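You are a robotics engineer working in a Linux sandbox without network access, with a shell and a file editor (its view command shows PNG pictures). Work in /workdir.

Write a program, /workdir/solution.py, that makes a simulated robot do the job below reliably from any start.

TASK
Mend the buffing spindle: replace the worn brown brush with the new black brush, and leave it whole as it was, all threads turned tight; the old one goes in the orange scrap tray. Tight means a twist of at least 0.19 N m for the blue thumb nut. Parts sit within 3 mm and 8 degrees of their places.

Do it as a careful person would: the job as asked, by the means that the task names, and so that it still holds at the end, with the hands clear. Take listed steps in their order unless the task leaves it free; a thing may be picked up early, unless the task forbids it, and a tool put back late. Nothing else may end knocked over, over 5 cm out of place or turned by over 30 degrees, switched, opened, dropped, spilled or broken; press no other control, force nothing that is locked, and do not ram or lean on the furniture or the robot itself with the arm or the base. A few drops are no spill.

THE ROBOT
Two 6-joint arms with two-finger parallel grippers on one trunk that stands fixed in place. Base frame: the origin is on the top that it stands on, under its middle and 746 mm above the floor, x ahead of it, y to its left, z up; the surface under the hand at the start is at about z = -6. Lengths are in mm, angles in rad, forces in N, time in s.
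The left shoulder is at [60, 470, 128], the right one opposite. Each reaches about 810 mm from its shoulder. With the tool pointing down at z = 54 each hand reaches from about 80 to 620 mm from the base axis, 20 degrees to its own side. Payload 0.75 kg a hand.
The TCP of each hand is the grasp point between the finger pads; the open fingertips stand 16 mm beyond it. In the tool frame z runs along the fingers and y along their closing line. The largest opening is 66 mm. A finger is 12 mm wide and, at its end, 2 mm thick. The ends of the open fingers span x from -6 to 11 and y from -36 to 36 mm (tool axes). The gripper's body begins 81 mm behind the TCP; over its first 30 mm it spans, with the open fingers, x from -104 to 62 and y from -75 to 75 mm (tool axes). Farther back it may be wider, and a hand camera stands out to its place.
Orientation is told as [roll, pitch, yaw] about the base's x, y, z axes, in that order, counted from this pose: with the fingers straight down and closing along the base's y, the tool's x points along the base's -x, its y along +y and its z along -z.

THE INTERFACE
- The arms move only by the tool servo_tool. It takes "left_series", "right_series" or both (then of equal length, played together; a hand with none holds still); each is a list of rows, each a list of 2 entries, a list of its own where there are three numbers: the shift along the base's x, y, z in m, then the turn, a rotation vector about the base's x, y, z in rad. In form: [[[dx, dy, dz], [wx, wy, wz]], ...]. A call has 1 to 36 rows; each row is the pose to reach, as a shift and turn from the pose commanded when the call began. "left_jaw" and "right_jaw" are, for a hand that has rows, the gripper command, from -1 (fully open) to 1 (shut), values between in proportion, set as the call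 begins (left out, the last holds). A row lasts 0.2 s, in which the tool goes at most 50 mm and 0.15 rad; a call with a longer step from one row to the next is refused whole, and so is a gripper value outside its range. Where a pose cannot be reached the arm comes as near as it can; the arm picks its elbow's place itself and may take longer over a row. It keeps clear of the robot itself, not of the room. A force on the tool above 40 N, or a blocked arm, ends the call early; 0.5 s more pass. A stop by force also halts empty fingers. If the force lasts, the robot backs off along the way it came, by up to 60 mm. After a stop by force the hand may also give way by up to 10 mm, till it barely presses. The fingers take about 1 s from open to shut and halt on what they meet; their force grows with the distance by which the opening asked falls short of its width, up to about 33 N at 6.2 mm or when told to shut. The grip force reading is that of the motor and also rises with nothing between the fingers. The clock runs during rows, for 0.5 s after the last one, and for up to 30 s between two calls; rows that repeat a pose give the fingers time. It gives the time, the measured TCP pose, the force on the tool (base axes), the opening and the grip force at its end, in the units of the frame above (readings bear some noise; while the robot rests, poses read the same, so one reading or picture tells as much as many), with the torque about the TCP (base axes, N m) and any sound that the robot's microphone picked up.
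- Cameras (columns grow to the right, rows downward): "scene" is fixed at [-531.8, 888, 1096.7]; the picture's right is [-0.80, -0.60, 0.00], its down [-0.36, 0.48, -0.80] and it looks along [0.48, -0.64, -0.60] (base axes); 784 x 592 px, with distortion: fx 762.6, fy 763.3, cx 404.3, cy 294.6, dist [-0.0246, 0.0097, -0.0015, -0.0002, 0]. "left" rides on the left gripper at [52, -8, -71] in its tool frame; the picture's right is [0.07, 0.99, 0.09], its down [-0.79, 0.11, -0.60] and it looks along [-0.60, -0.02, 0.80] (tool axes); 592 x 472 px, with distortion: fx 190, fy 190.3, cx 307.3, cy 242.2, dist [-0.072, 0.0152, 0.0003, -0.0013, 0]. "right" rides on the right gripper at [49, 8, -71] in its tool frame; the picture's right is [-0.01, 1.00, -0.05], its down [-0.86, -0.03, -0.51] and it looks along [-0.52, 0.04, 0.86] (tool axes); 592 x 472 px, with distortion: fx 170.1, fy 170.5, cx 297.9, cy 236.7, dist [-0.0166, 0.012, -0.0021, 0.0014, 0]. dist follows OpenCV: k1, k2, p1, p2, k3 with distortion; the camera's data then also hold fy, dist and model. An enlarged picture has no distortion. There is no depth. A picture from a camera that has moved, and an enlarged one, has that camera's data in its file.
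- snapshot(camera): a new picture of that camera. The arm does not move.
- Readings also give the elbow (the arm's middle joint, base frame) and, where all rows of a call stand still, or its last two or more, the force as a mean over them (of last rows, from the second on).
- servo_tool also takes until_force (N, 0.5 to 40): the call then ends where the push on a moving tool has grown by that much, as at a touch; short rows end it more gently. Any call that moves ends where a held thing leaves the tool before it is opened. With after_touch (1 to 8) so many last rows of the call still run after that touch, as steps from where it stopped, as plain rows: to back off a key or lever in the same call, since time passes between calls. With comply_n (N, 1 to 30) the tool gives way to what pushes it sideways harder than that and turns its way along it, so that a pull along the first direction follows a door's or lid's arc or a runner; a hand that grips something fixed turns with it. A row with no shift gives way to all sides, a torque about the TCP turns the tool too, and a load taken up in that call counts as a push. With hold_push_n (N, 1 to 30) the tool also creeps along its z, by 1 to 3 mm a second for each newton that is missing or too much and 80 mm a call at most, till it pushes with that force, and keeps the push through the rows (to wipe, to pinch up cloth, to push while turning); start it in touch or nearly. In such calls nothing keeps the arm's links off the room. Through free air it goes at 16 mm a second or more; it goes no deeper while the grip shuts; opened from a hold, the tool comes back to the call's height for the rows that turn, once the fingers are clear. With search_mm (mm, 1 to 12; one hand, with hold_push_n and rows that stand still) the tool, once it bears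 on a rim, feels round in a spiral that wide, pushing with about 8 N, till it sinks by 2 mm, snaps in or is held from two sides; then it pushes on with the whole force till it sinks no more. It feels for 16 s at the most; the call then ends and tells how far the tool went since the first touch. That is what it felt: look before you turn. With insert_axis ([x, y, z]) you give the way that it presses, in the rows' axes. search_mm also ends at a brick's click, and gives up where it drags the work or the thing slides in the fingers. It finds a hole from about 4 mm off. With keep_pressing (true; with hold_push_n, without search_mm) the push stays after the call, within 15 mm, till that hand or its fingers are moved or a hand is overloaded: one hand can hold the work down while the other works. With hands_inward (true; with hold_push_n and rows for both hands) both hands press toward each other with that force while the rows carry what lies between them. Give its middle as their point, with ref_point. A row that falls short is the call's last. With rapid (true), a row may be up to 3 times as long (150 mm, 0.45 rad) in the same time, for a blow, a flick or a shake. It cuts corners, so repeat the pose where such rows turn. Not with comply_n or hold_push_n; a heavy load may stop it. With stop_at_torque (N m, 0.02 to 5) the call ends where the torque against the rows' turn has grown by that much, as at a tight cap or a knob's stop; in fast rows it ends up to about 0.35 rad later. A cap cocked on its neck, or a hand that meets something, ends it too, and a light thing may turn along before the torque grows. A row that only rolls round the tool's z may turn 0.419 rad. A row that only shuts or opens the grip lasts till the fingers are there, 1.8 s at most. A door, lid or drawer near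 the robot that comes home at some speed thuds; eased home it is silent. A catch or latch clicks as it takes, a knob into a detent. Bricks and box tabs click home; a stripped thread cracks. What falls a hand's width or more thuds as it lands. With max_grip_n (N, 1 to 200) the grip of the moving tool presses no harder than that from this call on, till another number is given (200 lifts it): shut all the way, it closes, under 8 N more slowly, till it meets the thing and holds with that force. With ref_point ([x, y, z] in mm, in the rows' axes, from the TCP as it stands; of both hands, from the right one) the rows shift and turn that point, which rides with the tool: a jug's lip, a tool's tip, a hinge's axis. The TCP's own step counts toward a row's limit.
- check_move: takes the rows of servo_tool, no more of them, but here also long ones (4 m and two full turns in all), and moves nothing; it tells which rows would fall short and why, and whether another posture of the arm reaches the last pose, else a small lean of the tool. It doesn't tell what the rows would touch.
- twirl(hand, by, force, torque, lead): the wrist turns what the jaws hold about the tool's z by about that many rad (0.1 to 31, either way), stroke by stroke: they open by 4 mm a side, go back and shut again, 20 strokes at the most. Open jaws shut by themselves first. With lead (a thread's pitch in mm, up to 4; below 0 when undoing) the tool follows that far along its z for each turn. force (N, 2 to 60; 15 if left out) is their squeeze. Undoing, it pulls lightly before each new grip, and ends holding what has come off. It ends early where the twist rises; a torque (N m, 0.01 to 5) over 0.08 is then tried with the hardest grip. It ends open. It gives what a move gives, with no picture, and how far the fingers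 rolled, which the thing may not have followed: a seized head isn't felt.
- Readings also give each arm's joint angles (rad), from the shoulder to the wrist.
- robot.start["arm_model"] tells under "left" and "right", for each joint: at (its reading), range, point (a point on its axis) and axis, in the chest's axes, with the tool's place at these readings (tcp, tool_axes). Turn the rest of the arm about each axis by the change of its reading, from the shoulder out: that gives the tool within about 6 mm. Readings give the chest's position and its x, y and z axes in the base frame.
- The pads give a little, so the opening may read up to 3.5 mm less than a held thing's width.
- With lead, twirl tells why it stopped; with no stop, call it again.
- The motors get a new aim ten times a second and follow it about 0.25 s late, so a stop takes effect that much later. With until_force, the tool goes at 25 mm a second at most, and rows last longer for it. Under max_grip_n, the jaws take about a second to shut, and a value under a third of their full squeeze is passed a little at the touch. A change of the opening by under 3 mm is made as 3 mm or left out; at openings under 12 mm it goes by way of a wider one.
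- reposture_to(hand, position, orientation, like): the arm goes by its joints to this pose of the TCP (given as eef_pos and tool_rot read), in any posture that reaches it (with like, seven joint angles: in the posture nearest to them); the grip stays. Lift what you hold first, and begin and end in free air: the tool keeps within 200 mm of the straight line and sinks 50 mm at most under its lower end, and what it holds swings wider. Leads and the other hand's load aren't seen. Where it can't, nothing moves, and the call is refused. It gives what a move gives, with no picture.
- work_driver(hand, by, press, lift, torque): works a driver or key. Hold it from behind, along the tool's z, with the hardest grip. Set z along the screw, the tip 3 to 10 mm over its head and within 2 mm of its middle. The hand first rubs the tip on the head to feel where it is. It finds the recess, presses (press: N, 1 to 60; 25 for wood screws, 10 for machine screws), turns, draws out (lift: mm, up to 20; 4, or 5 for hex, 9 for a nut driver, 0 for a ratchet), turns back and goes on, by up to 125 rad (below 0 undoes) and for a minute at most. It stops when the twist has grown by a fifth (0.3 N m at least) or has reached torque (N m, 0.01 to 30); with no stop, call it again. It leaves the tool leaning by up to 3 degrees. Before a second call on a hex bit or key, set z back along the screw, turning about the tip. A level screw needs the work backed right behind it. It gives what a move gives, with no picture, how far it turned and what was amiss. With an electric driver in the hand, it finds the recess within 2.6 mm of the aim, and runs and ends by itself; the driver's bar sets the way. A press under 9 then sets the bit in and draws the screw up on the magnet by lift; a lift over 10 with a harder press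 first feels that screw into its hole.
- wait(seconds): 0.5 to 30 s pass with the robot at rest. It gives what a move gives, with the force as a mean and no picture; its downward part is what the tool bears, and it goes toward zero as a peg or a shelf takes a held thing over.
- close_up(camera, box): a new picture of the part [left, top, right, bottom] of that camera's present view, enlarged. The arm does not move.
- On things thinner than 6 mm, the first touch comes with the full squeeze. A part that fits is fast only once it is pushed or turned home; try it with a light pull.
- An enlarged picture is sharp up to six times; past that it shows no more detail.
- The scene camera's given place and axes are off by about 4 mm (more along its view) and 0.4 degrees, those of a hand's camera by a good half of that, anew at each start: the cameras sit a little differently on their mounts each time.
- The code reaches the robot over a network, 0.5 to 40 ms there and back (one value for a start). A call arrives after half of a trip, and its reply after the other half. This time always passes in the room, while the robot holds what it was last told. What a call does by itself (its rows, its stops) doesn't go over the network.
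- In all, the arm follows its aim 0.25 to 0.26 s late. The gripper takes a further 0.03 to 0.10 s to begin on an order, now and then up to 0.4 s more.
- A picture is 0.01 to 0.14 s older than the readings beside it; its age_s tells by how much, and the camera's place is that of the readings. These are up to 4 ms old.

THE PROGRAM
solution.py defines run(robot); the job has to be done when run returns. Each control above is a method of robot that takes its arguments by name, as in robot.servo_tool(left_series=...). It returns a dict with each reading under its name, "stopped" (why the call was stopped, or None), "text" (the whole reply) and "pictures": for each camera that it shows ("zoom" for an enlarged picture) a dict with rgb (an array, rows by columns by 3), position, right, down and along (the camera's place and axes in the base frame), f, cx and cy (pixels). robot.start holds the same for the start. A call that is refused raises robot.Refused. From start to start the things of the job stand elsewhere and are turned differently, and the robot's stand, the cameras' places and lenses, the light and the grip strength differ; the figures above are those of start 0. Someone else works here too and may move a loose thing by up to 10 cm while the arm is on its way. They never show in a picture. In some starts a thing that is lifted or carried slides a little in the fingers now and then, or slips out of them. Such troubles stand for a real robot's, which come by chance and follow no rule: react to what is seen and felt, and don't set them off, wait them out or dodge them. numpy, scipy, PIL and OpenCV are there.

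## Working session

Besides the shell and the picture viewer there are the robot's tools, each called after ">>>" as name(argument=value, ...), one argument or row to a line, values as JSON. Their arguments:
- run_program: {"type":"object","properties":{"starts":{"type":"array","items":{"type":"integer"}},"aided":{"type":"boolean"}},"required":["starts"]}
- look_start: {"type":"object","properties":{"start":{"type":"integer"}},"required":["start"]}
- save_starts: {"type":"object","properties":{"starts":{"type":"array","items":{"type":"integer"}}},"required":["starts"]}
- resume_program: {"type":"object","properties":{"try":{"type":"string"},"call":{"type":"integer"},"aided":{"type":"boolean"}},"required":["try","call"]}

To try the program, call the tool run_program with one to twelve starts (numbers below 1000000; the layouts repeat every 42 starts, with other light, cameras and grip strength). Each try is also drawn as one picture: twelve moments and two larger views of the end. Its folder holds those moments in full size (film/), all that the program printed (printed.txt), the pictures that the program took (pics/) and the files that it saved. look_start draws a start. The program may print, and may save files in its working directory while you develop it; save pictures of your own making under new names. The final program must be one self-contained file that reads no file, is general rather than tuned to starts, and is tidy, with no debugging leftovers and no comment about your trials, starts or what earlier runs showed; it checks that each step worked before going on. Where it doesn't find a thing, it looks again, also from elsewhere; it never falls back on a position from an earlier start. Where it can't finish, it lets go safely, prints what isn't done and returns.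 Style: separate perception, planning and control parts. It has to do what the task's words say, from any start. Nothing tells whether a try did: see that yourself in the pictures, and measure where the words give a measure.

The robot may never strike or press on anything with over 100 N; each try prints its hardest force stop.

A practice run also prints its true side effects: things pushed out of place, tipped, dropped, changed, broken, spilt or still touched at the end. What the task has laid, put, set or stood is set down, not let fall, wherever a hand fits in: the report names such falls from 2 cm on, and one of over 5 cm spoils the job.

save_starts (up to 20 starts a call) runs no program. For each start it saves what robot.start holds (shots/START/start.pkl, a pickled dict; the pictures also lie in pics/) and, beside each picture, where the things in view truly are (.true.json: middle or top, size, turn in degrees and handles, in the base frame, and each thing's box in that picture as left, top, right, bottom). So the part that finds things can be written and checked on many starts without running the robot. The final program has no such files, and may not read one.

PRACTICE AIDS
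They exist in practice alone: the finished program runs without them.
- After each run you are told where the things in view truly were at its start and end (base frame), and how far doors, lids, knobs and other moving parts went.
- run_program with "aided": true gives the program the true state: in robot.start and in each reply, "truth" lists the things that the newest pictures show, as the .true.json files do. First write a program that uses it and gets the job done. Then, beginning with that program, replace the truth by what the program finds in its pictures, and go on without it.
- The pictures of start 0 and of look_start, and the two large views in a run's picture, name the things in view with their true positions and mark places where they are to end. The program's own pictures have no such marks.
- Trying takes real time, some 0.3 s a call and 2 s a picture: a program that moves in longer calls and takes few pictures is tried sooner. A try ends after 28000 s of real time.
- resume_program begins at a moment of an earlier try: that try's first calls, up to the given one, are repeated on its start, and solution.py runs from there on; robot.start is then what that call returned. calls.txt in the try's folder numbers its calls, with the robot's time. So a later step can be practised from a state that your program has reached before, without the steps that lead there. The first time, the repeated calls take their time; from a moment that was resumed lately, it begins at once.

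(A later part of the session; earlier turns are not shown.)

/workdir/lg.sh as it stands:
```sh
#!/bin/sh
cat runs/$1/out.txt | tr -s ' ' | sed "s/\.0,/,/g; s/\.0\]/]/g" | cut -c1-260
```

>>> run_program(
  starts=[165,140,158,167,126,127,129,131,132,135,139,144],
)

```text
start 165: the program ran to its end; ended at 1040 s after 699 calls; force stops 1, the hardest at 40 N; side effects: none; picture: runs/041_start165/film.png
truly, at the start (base frame, mm): buffing spindle middle [384.0, 1.0, 69.0], turned -125.0 degrees; cotton buffing wheel middle [384.0, 1.0, 41.0], turned -125.0 degrees; steel spacer middle [384.0, 1.0, 60.0], turned -125.0 degrees; new black brush middle [357.0, 185.0, 29.0], turned -73.0 degrees; clamp flange middle [384.0, 1.0, 115.0], turned -125.0 degrees; blue thumb nut middle [384.0, 1.0, 132.0], turned 150.0 degrees; worn brown brush middle [384.0, 1.0, 87.0], turned -125.0 degrees; scrap top [348.0, -224.0, 4.0], turned -79.0 degrees; brush board middle [391.0, 171.0, 10.0], turned -88.0 degrees; orange scrap tray middle [348.0, -224.0, 15.0], turned -79.0 degrees; leaflet middle [614.0, 145.0, 132.0], turned -90.0 degrees
truly, at the end (base frame, mm): buffing spindle middle [364.0, -17.0, 69.0], turned -118.0 degrees; cotton buffing wheel middle [364.0, -17.0, 41.0], turned -118.0 degrees; steel spacer middle [364.0, -17.0, 60.0], turned -117.0 degrees; new black brush middle [364.0, -17.0, 87.0], turned -88.0 degrees; clamp flange middle [364.0, -17.0, 115.0], turned -118.0 degrees; blue thumb nut middle [364.0, -17.0, 130.0], turned 117.0 degrees; worn brown brush middle [349.0, -222.0, 25.0], turned -135.0 degrees; white plug middle [245.0, 535.0, 5.0], turned -100.0 degrees; red plug middle [324.0, -524.0, 5.0], turned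 90.0 degrees; orange scrap tray middle [348.0, -224.0, 15.0], turned -79.0 degrees; red plug middle [293.0, -553.0, 5.0], turned -122.0 degrees; white plug middle [244.0, 575.0, 5.0], turned 147.0 degrees; white lead middle [339.0, 557.0, 2.0]; red lead middle [398.0, -561.0, 2.0]; brush board middle [391.0, 171.0, 10.0], turned -88.0 degrees
Trouble in taking off the nut: stopped in row 25 (right hand): the force on the tool passed its limit at 40 N (the readings are from after the stop); the commanded pose is now the measured one
The spindle is mended, with the nut tightened to 0.33 N m.

start 140: the program ran to its end; ended at 959 s after 667 calls; force stops 0; side effects: none; picture: runs/041_start140/film.png
truly, at the start (base frame, mm): buffing spindle middle [367.0, 66.0, 68.0], turned -125.0 degrees; cotton buffing wheel middle [367.0, 66.0, 40.0], turned -125.0 degrees; new black brush middle [375.0, 348.0, 23.0], turned -44.0 degrees; clamp flange middle [367.0, 66.0, 115.0], turned -125.0 degrees; blue thumb nut middle [367.0, 66.0, 131.0], turned -125.0 degrees; worn brown brush middle [367.0, 66.0, 87.0], turned -125.0 degrees; scrap top [343.0, -122.0, 1.0], turned -78.0 degrees; orange scrap tray middle [343.0, -122.0, 11.0], turned -78.0 degrees; brush board middle [327.0, 257.0, 8.0], turned -64.0 degrees; leaflet middle [581.0, 123.0, 130.0], turned -86.0 degrees; red lead middle [308.0, -437.0, 2.0]; white lead middle [294.0, 560.0, 0.0]
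truly, at the end (base frame, mm): buffing spindle middle [369.0, 68.0, 68.0], turned -124.0 degrees; cotton buffing wheel middle [369.0, 68.0, 40.0], turned -124.0 degrees; new black brush middle [369.0, 68.0, 87.0], turned -77.0 degrees; clamp flange middle [369.0, 68.0, 115.0], turned -121.0 degrees; blue thumb nut middle [369.0, 68.0, 131.0], turned 131.0 degrees; worn brown brush middle [344.0, -117.0, 23.0], turned -160.0 degrees; scrap top [343.0, -122.0, 1.0], turned -78.0 degrees; red lead middle [308.0, -437.0, 2.0]; red plug middle [224.0, -490.0, 3.0], turned 122.0 degrees; red plug middle [264.0, -505.0, 3.0], turned 126.0 degrees; brush board middle [327.0, 257.0, 8.0], turned -64.0 degrees; white lead middle [294.0, 560.0, 0.0]; white plug middle [206.0, 595.0, 3.0], turned 69.0 degrees; orange scrap tray middle [343.0, -122.0, 11.0], turned -78.0 degrees; white plug middle [235.0, 644.0, 3.0], turned 62.0 degrees
The spindle is mended, with the nut tightened to 0.35 N m.

start 158: the program ran to its end; ended at 951 s after 660 calls; force stops 0; side effects: none; picture: runs/041_start158/film.png
truly, at the start (base frame, mm): buffing spindle middle [362.0, -33.0, 68.0], turned -88.0 degrees; cotton buffing wheel middle [362.0, -33.0, 40.0], turned -88.0 degrees; steel spacer middle [362.0, -33.0, 60.0], turned -88.0 degrees; new black brush middle [427.0, 138.0, 25.0], turned -176.0 degrees; clamp flange middle [362.0, -33.0, 114.0], turned -88.0 degrees; blue thumb nut middle [362.0, -33.0, 131.0], turned -160.0 degrees; worn brown brush middle [362.0, -33.0, 87.0], turned -88.0 degrees; scrap top [323.0, -277.0, 2.0], turned -82.0 degrees; orange scrap tray middle [323.0, -277.0, 13.0], turned -82.0 degrees; brush board middle [359.0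, 183.0, 9.0], turned -99.0 degrees; leaflet middle [602.0, 42.0, 131.0], turned -93.0 degrees; red plug middle [185.0, -516.0, 4.0], turned -157.0 degrees; red lead middle [266.0, -571.0, 1.0]
truly, at the end (base frame, mm): buffing spindle middle [364.0, -37.0, 68.0], turned -92.0 degrees; cotton buffing wheel middle [364.0, -37.0, 40.0], turned -92.0 degrees; new black brush middle [364.0, -37.0, 87.0], turned 125.0 degrees; clamp flange middle [364.0, -37.0, 114.0], turned -105.0 degrees; blue thumb nut middle [364.0, -37.0, 129.0], turned -92.0 degrees; worn brown brush middle [325.0, -272.0, 24.0], turned -106.0 degrees; scrap top [323.0, -277.0, 2.0], turned -82.0 degrees; orange scrap tray middle [323.0, -277.0, 13.0], turned -82.0 degrees; white plug middle [323.0, 473.0, 4.0], turned -44.0 degrees; red plug middle [185.0, -516.0, 4.0], turned -157.0 degrees; white plug middle [253.0, 559.0, 4.0], turned -77.0 degrees; red lead middle [266.0, -571.0, 1.0]; red plug middle [165.0, -580.0, 4.0], turned -103.0 degrees; brush board middle [359.0, 183.0, 9.0], turned -99.0 degrees; white lead middle [363.0, 568.0, 1.0]
Trouble in taking off the nut: stopped in row 7 (right hand): the held thing left the tool; the commanded pose is now the measured one
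The spindle is mended, with the nut tightened to 0.34 N m.

start 167: the program ran to its end; ended at 1002 s after 674 calls; force stops 0; side effects: none; picture: runs/041_start167/film.png
truly, at the start (base frame, mm): buffing spindle middle [368.0, 54.0, 67.0], turned -104.0 degrees; cotton buffing wheel middle [368.0, 54.0, 39.0], turned -104.0 degrees; new black brush middle [231.0, 247.0, 23.0], turned 161.0 degrees; clamp flange middle [368.0, 54.0, 113.0], turned -104.0 degrees; blue thumb nut middle [368.0, 54.0, 130.0], turned 40.0 degrees; worn brown brush middle [368.0, 54.0, 85.0], turned -104.0 degrees; scrap top [330.0, -178.0, 2.0], turned -107.0 degrees; orange scrap tray middle [330.0, -178.0, 13.0], turned -107.0 degrees; brush board middle [306.0, 284.0, 8.0], turned -86.0 degrees; leaflet middle [570.0, 60.0, 130.0], turned -88.0 degrees; red plug middle [245.0, -429.0, 3.0], turned -76.0 degrees; red lead middle [339.0, -447.0, 0.0]
truly, at the end (base frame, mm): buffing spindle middle [364.0, 58.0, 67.0], turned -103.0 degrees; cotton buffing wheel middle [364.0, 58.0, 39.0], turned -103.0 degrees; new black brush middle [364.0, 57.0, 85.0], turned 162.0 degrees; clamp flange middle [364.0, 57.0, 113.0], turned -121.0 degrees; blue thumb nut middle [364.0, 58.0, 128.0], turned 102.0 degrees; worn brown brush middle [334.0, -177.0, 23.0], turned 2.0 degrees; scrap top [330.0, -178.0, 2.0], turned -107.0 degrees; red plug middle [245.0, -429.0, 3.0], turned -76.0 degrees; brush board middle [306.0, 284.0, 8.0], turned -86.0 degrees; red lead middle [339.0, -447.0, 0.0]; red plug middle [254.0, -506.0, 3.0], turned -70.0 degrees; orange scrap tray middle [330.0, -178.0, 13.0], turned -107.0 degrees
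Trouble in putting the worn brush in the tray: stopped in row 6 (right hand): the held thing left the tool; the commanded pose is now the measured one
The spindle is mended, with the nut tightened to 0.33 N m.

start 126: the program ran to its end; ended at 1039 s after 714 calls; force stops 0; side effects: none; picture: runs/041_start126/film.png
truly, at the start (base frame, mm): buffing spindle middle [387.0, -50.0, 65.0], turned -119.0 degrees; cotton buffing wheel middle [387.0, -50.0, 36.0], turned -119.0 degrees; steel spacer middle [387.0, -50.0, 56.0], turned -119.0 degrees; new black brush middle [317.0, 126.0, 24.0], turned -168.0 degrees; clamp flange middle [387.0, -50.0, 112.0], turned -119.0 degrees; blue thumb nut middle [387.0, -50.0, 127.0], turned -119.0 degrees; worn brown brush middle [387.0, -50.0, 83.0], turned -119.0 degrees; scrap top [284.0, -303.0, -2.0], turned -76.0 degrees; brush board middle [340.0, 142.0, 5.0], turned -102.0 degrees; orange scrap tray middle [284.0, -303.0, 9.0], turned -76.0 degrees; leaflet middle [566.0, -158.0, 126.0], turned -94.0 degrees
truly, at the end (base frame, mm): buffing spindle middle [380.0, -55.0, 65.0], turned -116.0 degrees; cotton buffing wheel middle [380.0, -55.0, 36.0], turned -116.0 degrees; new black brush middle [380.0, -54.0, 83.0], turned 163.0 degrees; clamp flange middle [380.0, -54.0, 112.0], turned -102.0 degrees; blue thumb nut middle [380.0, -55.0, 127.0], turned 120.0 degrees; worn brown brush middle [291.0, -304.0, 20.0], turned -139.0 degrees; scrap top [284.0, -303.0, -2.0], turned -76.0 degrees; orange scrap tray middle [284.0, -303.0, 9.0], turned -76.0 degrees; white plug middle [292.0, 464.0, 0.0], turned 103.0 degrees; white plug middle [213.0, 511.0, 0.0], turned 107.0 degrees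; white lead middle [319.0, 531.0, -2.0]; red plug middle [182.0, -544.0, 0.0], turned 49.0 degrees; brush board middle [340.0, 142.0, 5.0], turned -102.0 degrees; red lead middle [247.0, -616.0, -4.0]; leaflet middle [566.0, -158.0, 126.0], turned -94.0 degrees
The spindle is mended, with the nut tightened to 0.36 N m.

start 127: the program ran to its end; ended at 895 s after 603 calls; force stops 0; side effects: none; picture: runs/041_start127/film.png
truly, at the start (base frame, mm): buffing spindle middle [274.0, 140.0, 69.0], turned -93.0 degrees; cotton buffing wheel middle [274.0, 140.0, 40.0], turned -93.0 degrees; new black brush middle [328.0, 352.0, 28.0], turned -42.0 degrees; clamp flange middle [274.0, 140.0, 117.0], turned -93.0 degrees; blue thumb nut middle [274.0, 140.0, 133.0], turned 117.0 degrees; worn brown brush middle [274.0, 140.0, 88.0], turned -93.0 degrees; scrap top [325.0, -106.0, 0.0], turned -63.0 degrees; orange scrap tray middle [325.0, -106.0, 11.0], turned -63.0 degrees; brush board middle [295.0, 362.0, 8.0], turned -67.0 degrees; leaflet middle [583.0, 160.0, 129.0], turned -87.0 degrees
truly, at the end (base frame, mm): buffing spindle middle [277.0, 143.0, 69.0], turned -93.0 degrees; cotton buffing wheel middle [277.0, 143.0, 40.0], turned -93.0 degrees; new black brush middle [276.0, 142.0, 88.0], turned -74.0 degrees; clamp flange middle [277.0, 142.0, 117.0], turned -85.0 degrees; blue thumb nut middle [277.0, 143.0, 132.0], turned 19.0 degrees; worn brown brush middle [328.0, -104.0, 22.0], turned -136.0 degrees; scrap top [325.0, -106.0, 0.0], turned -63.0 degrees; brush board middle [295.0, 362.0, 8.0], turned -67.0 degrees; red plug middle [275.0, -433.0, 2.0], turned -61.0 degrees; red plug middle [277.0, -462.0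, 3.0], turned 19.0 degrees; red lead middle [364.0, -457.0, 0.0]; white plug middle [169.0, 630.0, 2.0], turned -95.0 degrees; orange scrap tray middle [325.0, -106.0, 11.0], turned -63.0 degrees; white lead middle [260.0, 659.0, -1.0]; white plug middle [165.0, 670.0, 2.0], turned 163.0 degrees
The spindle is mended, with the nut tightened to 0.35 N m.

start 129: the program ran to its end; ended at 947 s after 678 calls; force stops 0; side effects: none; picture: runs/041_start129/film.png
truly, at the start (base frame, mm): buffing spindle middle [238.0, -66.0, 74.0], turned -107.0 degrees; cotton buffing wheel middle [238.0, -66.0, 44.0], turned -107.0 degrees; new black brush middle [297.0, 66.0, 31.0], turned 64.0 degrees; clamp flange middle [238.0, -66.0, 123.0], turned -107.0 degrees; blue thumb nut middle [238.0, -66.0, 139.0], turned -107.0 degrees; worn brown brush middle [238.0, -66.0, 93.0], turned -107.0 degrees; scrap top [261.0, -359.0, 3.0], turned -113.0 degrees; white lead middle [295.0, 514.0, 1.0]; orange scrap tray middle [261.0, -359.0, 14.0], turned -113.0 degrees; white plug middle [213.0, 457.0, 5.0], turned -58.0 degrees; white plug middle [207.0, 492.0, 5.0], turned -63.0 degrees; leaflet middle [509.0, -174.0, 132.0], turned -88.0 degrees
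truly, at the end (base frame, mm): buffing spindle middle [236.0, -67.0, 74.0], turned -104.0 degrees; cotton buffing wheel middle [236.0, -67.0, 44.0], turned -104.0 degrees; steel spacer middle [236.0, -67.0, 65.0], turned -105.0 degrees; new black brush middle [236.0, -67.0, 93.0], turned 53.0 degrees; clamp flange middle [236.0, -67.0, 123.0], turned -88.0 degrees; blue thumb nut middle [236.0, -67.0, 139.0], turned -40.0 degrees; worn brown brush middle [266.0, -361.0, 26.0], turned -147.0 degrees; scrap top [261.0, -359.0, 3.0], turned -113.0 degrees; orange scrap tray middle [261.0, -359.0, 14.0], turned -113.0 degrees; white plug middle [213.0, 457.0, 5.0], turned -58.0 degrees; white plug middle [207.0, 492.0, 5.0], turned -63.0 degrees; white lead middle [295.0, 514.0, 1.0]; brush board middle [275.0, 119.0, 10.0], turned -101.0 degrees; leaflet middle [509.0, -174.0, 132.0], turned -88.0 degrees; red lead middle [221.0, -659.0, 1.0]; red plug middle [121.0, -637.0, 5.0], turned 99.0 degrees
The spindle is mended, with the nut tightened to 0.36 N m.

start 131: the program ran to its end; ended at 987 s after 677 calls; force stops 0; side effects: none; picture: runs/041_start131/film.png
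truly, at the start (base frame, mm): buffing spindle middle [406.0, 50.0, 62.0], turned -126.0 degrees; cotton buffing wheel middle [406.0, 50.0, 35.0], turned -126.0 degrees; new black brush middle [366.0, 222.0, 23.0], turned -176.0 degrees; clamp flange middle [406.0, 50.0, 108.0], turned -126.0 degrees; blue thumb nut middle [406.0, 50.0, 123.0], turned -126.0 degrees; worn brown brush middle [406.0, 50.0, 81.0], turned -126.0 degrees; scrap top [284.0, -180.0, -3.0], turned -89.0 degrees; orange scrap tray middle [284.0, -180.0, 8.0], turned -89.0 degrees; brush board middle [356.0, 260.0, 4.0], turned -102.0 degrees; leaflet middle [607.0, 8.0, 126.0], turned -96.0 degrees
truly, at the end (base frame, mm): buffing spindle middle [401.0, 46.0, 62.0], turned -126.0 degrees; cotton buffing wheel middle [401.0, 46.0, 35.0], turned -125.0 degrees; new black brush middle [401.0, 46.0, 81.0], turned 164.0 degrees; clamp flange middle [401.0, 46.0, 108.0], turned -122.0 degrees; blue thumb nut middle [401.0, 46.0, 123.0], turned -12.0 degrees; worn brown brush middle [286.0, -180.0, 18.0], turned -160.0 degrees; scrap top [284.0, -180.0, -3.0], turned -89.0 degrees; red plug middle [221.0, -486.0, -1.0], turned -73.0 degrees; red lead middle [308.0, -497.0, -4.0]; brush board middle [356.0, 260.0, 4.0], turned -102.0 degrees; red plug middle [212.0, -532.0, -1.0], turned -78.0 degrees; white plug middle [306.0, 541.0, -1.0], turned 58.0 degrees; orange scrap tray middle [284.0, -180.0, 8.0], turned -89.0 degrees; white lead middle [395.0, 566.0, -4.0]; white plug middle [310.0, 639.0, -1.0], turned 79.0 degrees
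The spindle is mended, with the nut tightened to 0.33 N m.

start 132: the program ran to its end; ended at 925 s after 622 calls; force stops 0; side effects: none; picture: runs/041_start132/film.png
truly, at the start (base frame, mm): buffing spindle middle [215.0, 85.0, 67.0], turned -80.0 degrees; cotton buffing wheel middle [215.0, 85.0, 39.0], turned -80.0 degrees; new black brush middle [309.0, 337.0, 27.0], turned 72.0 degrees; clamp flange middle [215.0, 85.0, 113.0], turned -80.0 degrees; blue thumb nut middle [215.0, 85.0, 129.0], turned 18.0 degrees; worn brown brush middle [215.0, 85.0, 85.0], turned -80.0 degrees; scrap top [322.0, -136.0, 1.0], turned -82.0 degrees; orange scrap tray middle [322.0, -136.0, 12.0], turned -82.0 degrees; brush board middle [280.0, 356.0, 8.0], turned -94.0 degrees; leaflet middle [534.0, 167.0, 130.0], turned -89.0 degrees; red lead middle [276.0, -364.0, 0.0]
truly, at the end (base frame, mm): buffing spindle middle [215.0, 86.0, 67.0], turned -79.0 degrees; cotton buffing wheel middle [215.0, 86.0, 39.0], turned -79.0 degrees; new black brush middle [215.0, 86.0, 85.0], turned 33.0 degrees; clamp flange middle [215.0, 86.0, 113.0], turned -90.0 degrees; blue thumb nut middle [215.0, 86.0, 128.0], turned 46.0 degrees; worn brown brush middle [326.0, -135.0, 23.0], turned -107.0 degrees; scrap top [322.0, -135.0, 1.0], turned -82.0 degrees; brush board middle [280.0, 356.0, 8.0], turned -94.0 degrees; red lead middle [276.0, -364.0, 0.0]; red plug middle [207.0, -443.0, 3.0], turned 135.0 degrees; red plug middle [293.0, -455.0, 3.0], turned -34.0 degrees; orange scrap tray middle [322.0, -135.0, 12.0], turned -82.0 degrees; leaflet middle [534.0, 167.0, 130.0], turned -89.0 degrees; white lead middle [192.0, 670.0, 0.0]
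The spindle is mended, with the nut tightened to 0.35 N m.

start 135: the program ran to its end; ended at 898 s after 645 calls; force stops 0; side effects: none; picture: runs/041_start135/film.png
truly, at the start (base frame, mm): buffing spindle middle [284.0, 26.0, 65.0], turned -33.0 degrees; cotton buffing wheel middle [284.0, 26.0, 35.0], turned -33.0 degrees; new black brush middle [318.0, 242.0, 22.0], turned 110.0 degrees; clamp flange middle [284.0, 26.0, 114.0], turned -33.0 degrees; blue thumb nut middle [284.0, 26.0, 130.0], turned -163.0 degrees; worn brown brush middle [284.0, 26.0, 84.0], turned -33.0 degrees; scrap top [341.0, -185.0, -5.0], turned -85.0 degrees; orange scrap tray middle [341.0, -185.0, 6.0], turned -85.0 degrees; leaflet middle [555.0, 37.0, 123.0], turned -86.0 degrees; brush board middle [303.0, 305.0, 2.0], turned -95.0 degrees; red plug middle [241.0, -443.0, -4.0], turned 55.0 degrees
truly, at the end (base frame, mm): buffing spindle middle [286.0, 29.0, 65.0], turned -32.0 degrees; cotton buffing wheel middle [286.0, 29.0, 35.0], turned -32.0 degrees; new black brush middle [286.0, 29.0, 84.0], turned 87.0 degrees; clamp flange middle [287.0, 28.0, 114.0], turned -37.0 degrees; blue thumb nut middle [286.0, 29.0, 130.0], turned 92.0 degrees; worn brown brush middle [341.0, -182.0, 17.0], turned -56.0 degrees; scrap top [341.0, -185.0, -5.0], turned -85.0 degrees; red plug middle [241.0, -443.0, -4.0], turned 55.0 degrees; brush board middle [303.0, 305.0, 2.0], turned -95.0 degrees; red plug middle [201.0, -513.0, -4.0], turned -105.0 degrees; red lead middle [304.0, -516.0, -7.0]; white plug middle [195.0, 521.0, -4.0], turned -51.0 degrees; orange scrap tray middle [341.0, -185.0, 6.0], turned -85.0 degrees; white lead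 middle [269.0, 610.0, -7.0]; white plug middle [175.0, 667.0, -4.0], turned 95.0 degrees
The spindle is mended, with the nut tightened to 0.34 N m.

start 139: the program ran to its end; ended at 965 s after 657 calls; force stops 0; side effects: none; picture: runs/041_start139/film.png
truly, at the start (base frame, mm): buffing spindle middle [346.0, -41.0, 64.0], turned -112.0 degrees; cotton buffing wheel middle [346.0, -41.0, 35.0], turned -112.0 degrees; steel spacer middle [346.0, -41.0, 55.0], turned -112.0 degrees; new black brush middle [409.0, 194.0, 22.0], turned -167.0 degrees; clamp flange middle [346.0, -41.0, 112.0], turned -112.0 degrees; blue thumb nut middle [346.0, -41.0, 128.0], turned 129.0 degrees; worn brown brush middle [346.0, -41.0, 83.0], turned -112.0 degrees; scrap top [280.0, -277.0, -5.0], turned -84.0 degrees; orange scrap tray middle [280.0, -277.0, 7.0], turned -84.0 degrees; brush board middle [371.0, 147.0, 2.0], turned -78.0 degrees; leaflet middle [569.0, -111.0, 124.0], turned -98.0 degrees
truly, at the end (base frame, mm): buffing spindle middle [347.0, -42.0, 64.0], turned -114.0 degrees; cotton buffing wheel middle [347.0, -42.0, 35.0], turned -114.0 degrees; steel spacer middle [347.0, -42.0, 55.0], turned -115.0 degrees; new black brush middle [347.0, -43.0, 83.0], turned 141.0 degrees; clamp flange middle [347.0, -43.0, 112.0], turned -102.0 degrees; blue thumb nut middle [347.0, -42.0, 127.0], turned -99.0 degrees; worn brown brush middle [280.0, -270.0, 18.0], turned -133.0 degrees; scrap top [280.0, -277.0, -5.0], turned -84.0 degrees; orange scrap tray middle [280.0, -277.0, 7.0], turned -84.0 degrees; white plug middle [266.0, 466.0, -3.0], turned -106.0 degrees; white plug middle [270.0, 506.0, -3.0], turned 151.0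 degrees; white lead middle [361.0, 477.0, -6.0]; red lead middle [237.0, -578.0, -6.0]; red plug middle [134.0, -594.0, -3.0], turned 117.0 degrees; brush board middle [371.0, 147.0, 2.0], turned -78.0 degrees; red plug middle [182.0, -655.0, -3.0], turned -53.0 degrees
The spindle is mended, with the nut tightened to 0.35 N m.

start 144: the program ran to its end; ended at 876 s after 617 calls; force stops 0; side effects: none; picture: runs/041_start144/film.png
truly, at the start (base frame, mm): buffing spindle middle [253.0, 21.0, 67.0], turned -58.0 degrees; cotton buffing wheel middle [253.0, 21.0, 38.0], turned -58.0 degrees; steel spacer middle [253.0, 21.0, 58.0], turned -58.0 degrees; new black brush middle [393.0, 293.0, 26.0], turned 167.0 degrees; clamp flange middle [253.0, 21.0, 114.0], turned -58.0 degrees; blue thumb nut middle [253.0, 21.0, 132.0], turned -137.0 degrees; worn brown brush middle [253.0, 21.0, 86.0], turned -58.0 degrees; scrap top [331.0, -156.0, -1.0], turned -56.0 degrees; orange scrap tray middle [331.0, -156.0, 11.0], turned -56.0 degrees; brush board middle [393.0, 254.0, 6.0], turned -78.0 degrees; leaflet middle [594.0, 63.0, 128.0], turned -86.0 degrees; red plug middle [254.0, -434.0, 1.0], turned 45.0 degrees; red plug middle [193.0, -498.0, 1.0], turned 68.0 degrees; red lead middle [296.0, -525.0, -3.0]
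truly, at the end (base frame, mm): buffing spindle middle [253.0, 25.0, 67.0], turned -56.0 degrees; cotton buffing wheel middle [253.0, 25.0, 38.0], turned -56.0 degrees; steel spacer middle [253.0, 25.0, 58.0], turned -54.0 degrees; new black brush middle [254.0, 25.0, 86.0], turned 136.0 degrees; clamp flange middle [253.0, 25.0, 114.0], turned -51.0 degrees; blue thumb nut middle [253.0, 25.0, 130.0], turned 168.0 degrees; worn brown brush middle [330.0, -153.0, 21.0], turned -75.0 degrees; scrap top [331.0, -156.0, -1.0], turned -56.0 degrees; red plug middle [254.0, -434.0, 1.0], turned 45.0 degrees; red plug middle [193.0, -498.0, 1.0], turned 68.0 degrees; red lead middle [296.0, -525.0, -3.0]; brush board middle [393.0, 254.0, 6.0], turned -78.0 degrees; orange scrap tray middle [331.0, -156.0, 11.0], turned -56.0 degrees; white plug middle [248.0, 607.0, 1.0], turned -102.0 degrees; white plug middle [248.0, 647.0, 1.0], turned 145.0 degrees; white lead middle [343.0, 626.0, -2.0]
The spindle is mended, with the nut tightened to 0.35 N m.
```

View /workdir/runs/041_start165/film.png

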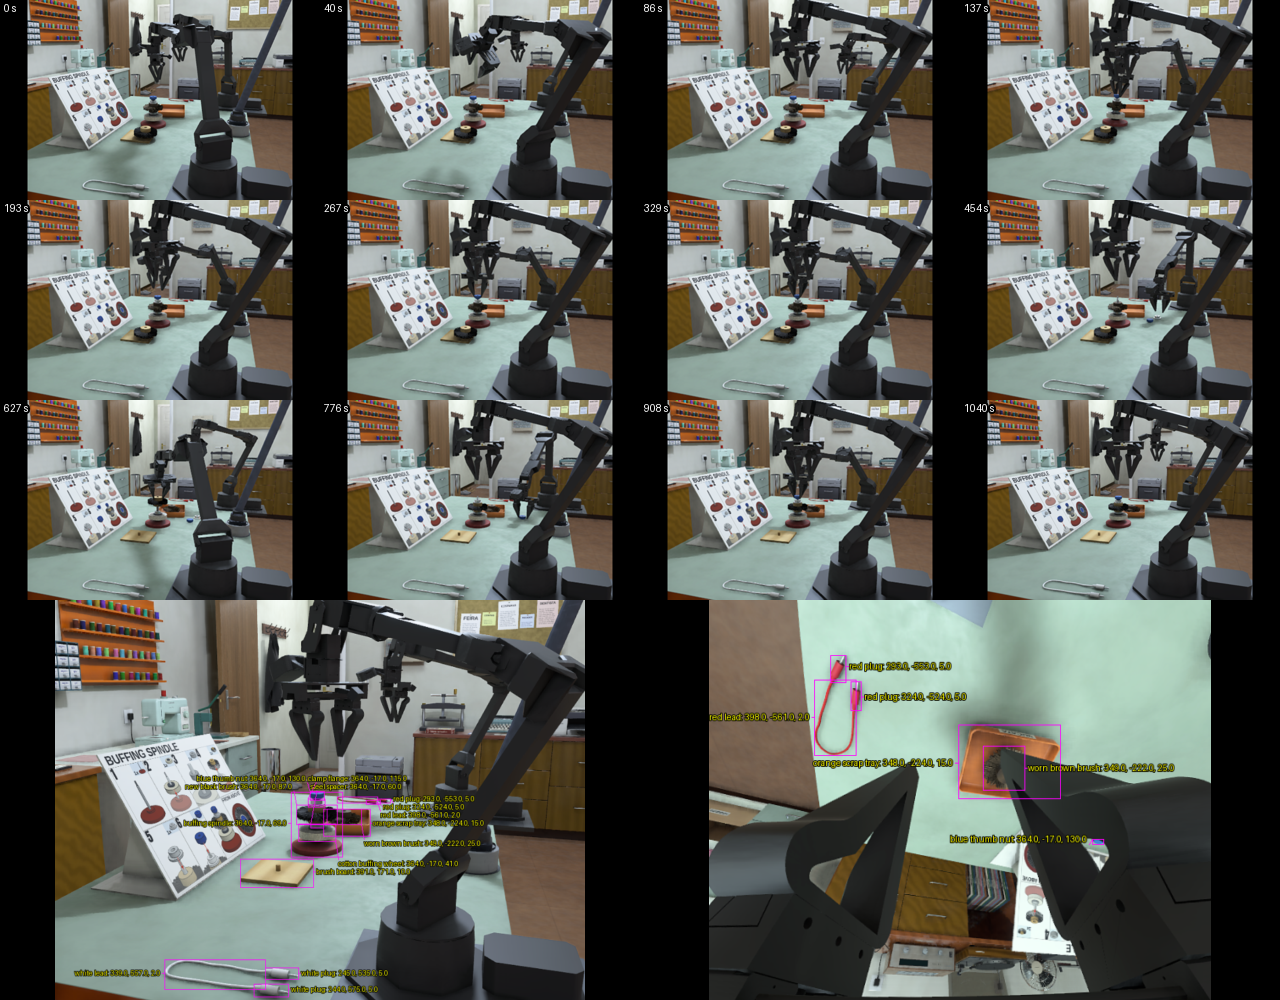

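```bash
cd /workdir; ls runs/041_start165 | head; grep -n -i 'stopped' runs/041_start165/calls.txt | cut -c1-300 | head; sed -n 1,3p runs/041_start165/calls.txt | cut -c1-400; cat dt.sh
```

```text
calls.txt
film
film.png
pics
printed.txt
solution.py
1 0.8 s reposture_to
2 3.4 s servo_tool
3 4.1 s reposture_to
#!/bin/sh
awk -v a=$2 -v b=$3 '$2>=a && $2<=b' runs/$1/detail.txt | tr -s ' ' | sed -E "s/\[ /[/g; s/ \]/]/g; s/ [a-z_<]+\/([a-z_]+\/[a-z_]+) / \1 /; s/ (${4:-fl|worn|new})\([^)]*\)//g" | cut -c1-200
```

View /workdir/runs/041_start158/film.png

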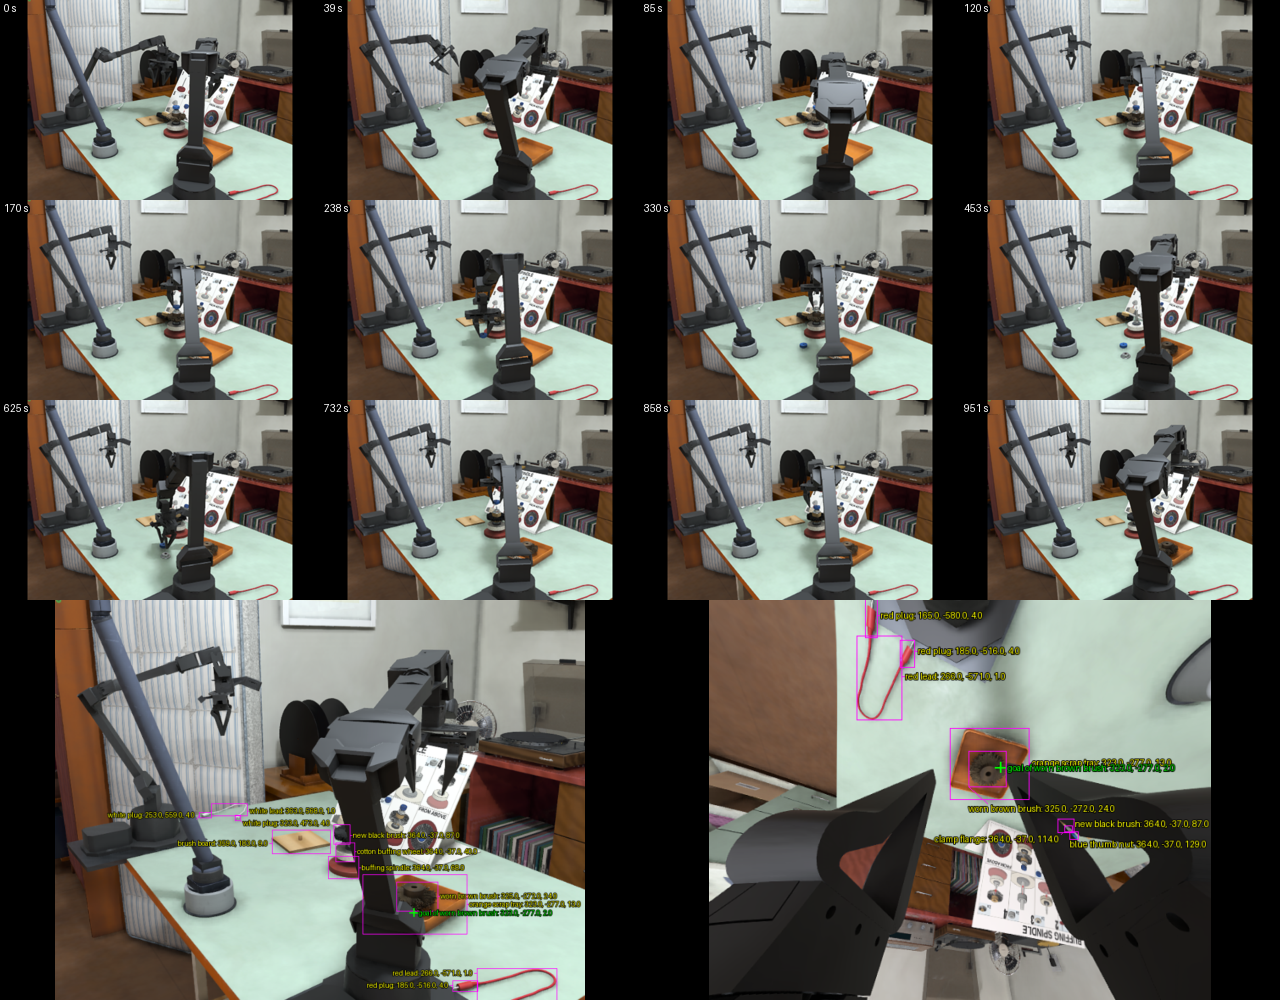

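```bash
cd /workdir; for s in 165 158 167; do cat runs/041_start$s/printed.txt | cut -c1-200; done; ls -d runs/*start39 runs/*start81 runs/*start123 2>/dev/null; for d in runs/*start39; do [ -f $d/detail.txt ] && { echo $d; grep reach_nut $d/detail.txt | tr -s ' ' | grep -v -E 'locate|measure|settle|confirm' | cut -c1-230 | head -8; }; done
```

```text
Trouble in taking off the nut: stopped in row 25 (right hand): the force on the tool passed its limit at 40 N (the readings are from after the stop); the commanded pose is now the measured one
The spindle is mended, with the nut tightened to 0.33 N m.
Trouble in taking off the nut: stopped in row 7 (right hand): the held thing left the tool; the commanded pose is now the measured one
The spindle is mended, with the nut tightened to 0.34 N m.
Trouble in putting the worn brush in the tray: stopped in row 6 (right hand): the held thing left the tool; the commanded pose is now the measured one
The spindle is mended, with the nut tightened to 0.33 N m.
runs/021_start39
runs/022_start39
runs/023_start39
runs/024_start39
runs/025_start39
runs/026_start39
runs/027_start39
runs/030_start39
runs/031_start39
runs/024_start39
runs/030_start39
runs/031_start39
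```

```bash
cd /workdir; cat trial.py | head -120; grep -n 'reach' runs/031_start39/detail.txt | head -5 | cut -c1-250; ./lg.sh 031_start39 | head -14 | cut -c1-200
```

```text
import sys; sys.path.insert(0,'/workdir')
from dev import *
import functools,traceback
S=dict(truth={},clock=0,ims=[],last={})
def note(r):
    if 'clock' in r: S['clock']=r['clock']
    S['truth'].update(TR(r))
SH={'blue thumb nut':'nut','clamp flange':'fl','worn brown brush':'worn','new black brush':'new','buffing spindle':'SP','orange scrap tray':'TRAY','brush board':'BOARD'}
def changes():
    out=[]
    for k,n in SH.items():
        t=S['truth'].get(k)
        if not t: continue
        v=np.r_[t['centre'],t['tilt'],t['yaw']*(n=='SP')/2]
        if n not in S['last'] or abs(v-S['last'][n]).max()>1.5: S['last'][n]=v;out.append('%s(%d,%d,%d t%d%s)'%(n,*v[:4],' y%d'%t['yaw'] if n=='SP' else ''))
    return ' '.join(out)
def log(*a): print('%.0f'%S['clock'],*a,changes())
def wrap(cls,name,after):
    f=getattr(cls,name)
    @functools.wraps(f)
    def g(*a,**k):
        r=f(*a,**k);after(r,*a,**k);return r
    setattr(cls,name,g)
def called(r,a,name,**k):
    note(r);a.ncalls=getattr(a,'ncalls',0)+1
    if name in('servo_tool','reposture_to','wait','twirl'):
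        a.read(r);T=a.tool;h=a.hand;f=S.setdefault('f',None) or open('detail.txt','w',buffering=1);S['f']=f
        tt=[]
        for kk,n in SH.items():
            t=TR(r).get(kk)
            if t:
                v='%s(%g,%g,%g t%g y%g)'%(n,*t['centre'],t['tilt'],t['yaw'])
                if S.setdefault('dl',{}).get(n)!=v: tt.append(v);S['dl'][n]=v
        who=[fr.name for fr in traceback.extract_stack() if fr.filename.endswith('main.py')][-4:-1]
        print(a.robot.n,'%.0f'%S['clock'],'/'.join(w[:6] for w in who if w not in('play','move')),T[:3,3],np.degrees(T[:2,2]),'q%.1f'%a.reading[5],'lag',((a.reading-a.aim)*1000).round().astype(int),'F',np.round(r[h+'_wrist_force']).astype(int),'M%.2f'%a.twist,'w%.1f'%a.width,*tt,file=f)
        x=[l for l in r['text'].split('\n') if l.strip() and not l.startswith(('left_','right_','clock','chest','left joints','right joints','stops so far'))]
        if x: log('  !!',a.hand,a.tcp,' | '.join(x)[:230])
wrap(Arm,'call',called)
def fitted(r,view,shape,size,guess,reach,upright):
    S['fit']=r[1];n=len(S['ims']);S['ims'].append(draw(view,shape,size,r[0],'%d t%.0f %.2f'%(n,S['clock'],r[1])).resize((296,238)))
    if r[1]<0.78: log('  lowfit #%d %.2f'%(n,r[1]),r[0][:3,3]-guess[:3,3]);pickle.dump((view,shape,size,guess,reach,upright),open(f'low{n}.pkl','wb'))
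wrap(main,'fit_part',fitted)
wrap(main,'triangulate',lambda r,*a:S.update(tri='k%.3f miss%.1f'%(r[1],r[2][1])))
wrap(Job,'measure',lambda r,j,p,g:log('measure',j.arm.hand[0],p.name,*((p.top,'d',p.top-g[:3,3],'t%.1f'%np.degrees(tilt(p.pose)),S['tri']) if r else('FAIL',g[:3,3],S.get('tri')))))
wrap(Job,'grasp',lambda r,j,p,l:log('grasp',j.held[:3,3],'lean %.2f w%.1f'%(tilt(j.arm.tool),j.arm.width)))
wrap(Job,'take',lambda r,j,p,l=0:log('taken',j.arm.tcp,'F',j.arm.lift_force))
wrap(Job,'check_load',lambda r,j:log('inhand',r,j.held[:3,3],np.degrees(j.held[:2,2]),'%.2f'%S['fit']))
wrap(Job,'lower_load',lambda r,j,*a:log('lowered %.1f'%r,j.arm.tcp,'F',S['Fs']))
wrap(Job,'release',lambda r,j:log('released'))
wrap(Job,'locate_tray',lambda r,j:log('tray',j.tray))
wrap(Job,'stroke',lambda r,j,*a:(S.setdefault('st',[]).append(j.nut.top[2]-j.tip[2]),r or log('  twist stop',S['tw'][-3:])))
wrap(Job,'tug',lambda r,j:S['st'].append(99))
wrap(Job,'undo_nut',lambda r,j:log('undone',np.array(S.pop('st'))))
wrap(Job,'run_down_nut',lambda r,j:log('rundown',np.array(S.pop('st'))))
wrap(Job,'leave_nut',lambda r,j:log('leave',S.pop('tw',[])[-9:-1]))
wrap(Arm,'roll',lambda r,a,*s,**k:S.setdefault('tw',[]).append(int(100*a.twist)))
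wrap(Arm,'play',lambda r,a,*x,**k:S.update(Fs=S.get('Fs',[])[-4:]+[int(a.lift_force)]))
wrap(Arm,'settle',lambda r,a,g,t:not a.is_at(g,t) and log('  unsettled',(a.tool-g)[:3,3]))
wrap(main,'calibrate',lambda r,*a:print('cal',r*1000,*[c.offsets*1000 for c in a[0]]))
_persist=Job.persist
def persist(j,name,step):
    j.k=getattr(j,'k',-1)+1
    if j.k<S.get('skip',0) or j.k>S['stop']: return True
    log('== %d'%j.k,name,'call',j.rb.n);pickle.dump((j.rb,j),open(f'ck{j.k}.pkl','wb'))
    return j.k==S['stop'] or _persist(j,name,step)
Job.persist=persist
def go(robot,ck=None,stop=99,lost=None):
    S['stop']=stop;quiet();note(robot.start)
    if ck: rb,j=load(robot,ck);S['skip']=j.k;j.k=-1
    else: rb=Counted(robot);j=Job(rb);j.rb=rb
    if ck:
        for p,s in zip(j.parts,((NUT,NUT_BACK),(FLANGE,FLANGE_BACK),(HUB,),(HUB,),(SPACER,))): p.sides=s
    if lost:
        name,rb.n=lost;j.arm.read(j.arm.call('wait',seconds=0.5));j.arm.forget_aim();p=getattr(j,name);j.load=p;j.let_go_of(frame(np.r_[j.arm.tcp[:2],j.level+p.height]));j.recover()
    S['job']=j;S['rng']=np.random.default_rng()
    try: j.run()
    except Exception: traceback.print_exc(file=sys.stdout)
    if S['ims']:
        for i in range(0,len(S['ims']),36): mont(f'fits{i//36}.jpg',S['ims'][i:i+36],6)

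# ---- fault injection (practice only): let go of the load somewhere along the carry ----
def inject(p=0.5,only=None):
    _play=Arm.play
    def play(a,aims,**k):
        j=S.get('job')
        if j is None or j.load is None: S['carry']=None;return _play(a,aims,**k)
        if S.get('carry') is None:
            key=(j.k,j.load.name);done=S.setdefault('dropped',set())
            S['carry']=S['rng'].uniform(30,420) if S['rng'].random()<p and key not in done and (not only or j.load.name in only) else 1e9
            done.add(key)
        pts=np.array([a.chain.forward(q)[:3,3] for q in [a.aim,*aims]]);cum=np.cumsum(norm(np.diff(pts,axis=0),axis=1))
        if cum[-1]<S['carry']: S['carry']-=cum[-1];return _play(a,aims,**k)
        n=int(np.searchsorted(cum,S['carry']));S['carry']=1e9
        if n: _play(a,aims[:n])
        _play(a,aims[n:n+3],**{a.hand+'_jaw':float(np.clip(1-2*(a.width+8)/66,-1,1))});a.set_jaws(0);a.look()
        log('INJECT',j.load.name,a.tcp,'w',a.width);a.forget_aim();raise Trouble('injected drop')
    Arm.play=play
33:57 122 reach_/grasp/set_ja [383.   -9.1 174.2] [4.1 6.2] q0.0 lag [-2 19  5  1  2  2] F [-5 -8 -4] M-0.03 w45.9
38:63 134 reach_/grasp [384.3  -2.4 146.1] [6.5 9.4] q-0.0 lag [  2  29  81  -1 -70   3] F [ 2  2 -3] M0.01 w45.9
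40:65 144 persis/remove/reach_ [369.3 -22.8 152.1] [ 7.  10.2] q-0.0 lag [  2 -95 214   2 -93   2] F [10 14  1] M0.00 w32.0 nut(370,-19,138 t7 y152) fl(371,-17,121 t6 y-124) worn(373,-15,93 t6 y-124) SP(374,-13,75 t6 y-124)
41:66 145 reach_/back_o/set_ja [368.1 -24.2 148.9] [6.6 9.9] q-0.0 lag [ 2 33  3  4 -2 -1] F [6 8 0] M0.00 w46.9 nut(378,-6,132 t0 y151) fl(378,-6,115 t0 y-125) worn(378,-6,87 t0 y-125) SP(378,-6,69 t0 y-124)
47:74 154 reach_/grasp/set_ja [368.7 -26.5 192.6] [3.4 4.5] q0.0 lag [ 1 16 10 -1  0  1] F [-5 -8 -3] M-0.01 w46.9
0 == 0 finding the things call 0 nut(384,1,132 t0) fl(384,1,115 t0) worn(384,1,87 t0) new(357,185,29 t1) SP(384,1,69 t0 y-125) TRAY(348,-224,15 t0) BOARD(391,171,10 t0)
cal [2. 2.1] [ 0.4 2. 4.8 31.9 -34. 161.9 -29.7 -8.5 0.7 59.8 24.6 50.9]
103 == 1 measuring the spindle call 50 
121 measure r thumb nut [385.1 -0.7 141.2] d [0.1 1.8 4.2] t0.0 k0.971 miss0.4 
121 == 2 taking off the nut call 56 
136 grasp [-1. -0.2 5.2] lean 0.20 w32.0 
152 measure r thumb nut [378.9 -7.6 142. ] d [ 8.3 13.6 0.8] t0.1 k0.997 miss0.3 nut(378,-6,132 t0) fl(378,-6,115 t0) worn(378,-6,87 t0) SP(378,-6,69 t0 y-124)
165 grasp [-0.4 0.2 5.3] lean 0.15 w32.0 
181 measure r thumb nut [372.9 -14.9 141.6] d [ 4.1 6.1 -0.5] t0.1 k1.006 miss-0.1 nut(372,-13,132 t0) fl(372,-14,115 t0) worn(372,-13,87 t0) SP(372,-13,69 t0 y-123)
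Trouble in taking off the nut: the nut isn't between the fingers
261 measure r thumb nut [370.3 -15.3 143.7] d [-1.2 -0.3 2.4] t0.0 k1.002 miss0.3 nut(370,-14,135 t0) fl(370,-14,115 t0) worn(370,-14,87 t0) SP(370,-14,69 t0 y-120)
366 undone [-0.2 0.9 99. 0.1 3.4 4. 4.9 99. ] nut(376,-5,193 t2)
370 inhand True [-2.2 -0.4 3.5] [-10.5 -0. ] 0.96 nut(227,-94,54 t9)
387 lowered -1.7 [226.3 -99.4 20.2] F [0, 1, 4, 8, 4] nut(226,-98,9 t10)
```

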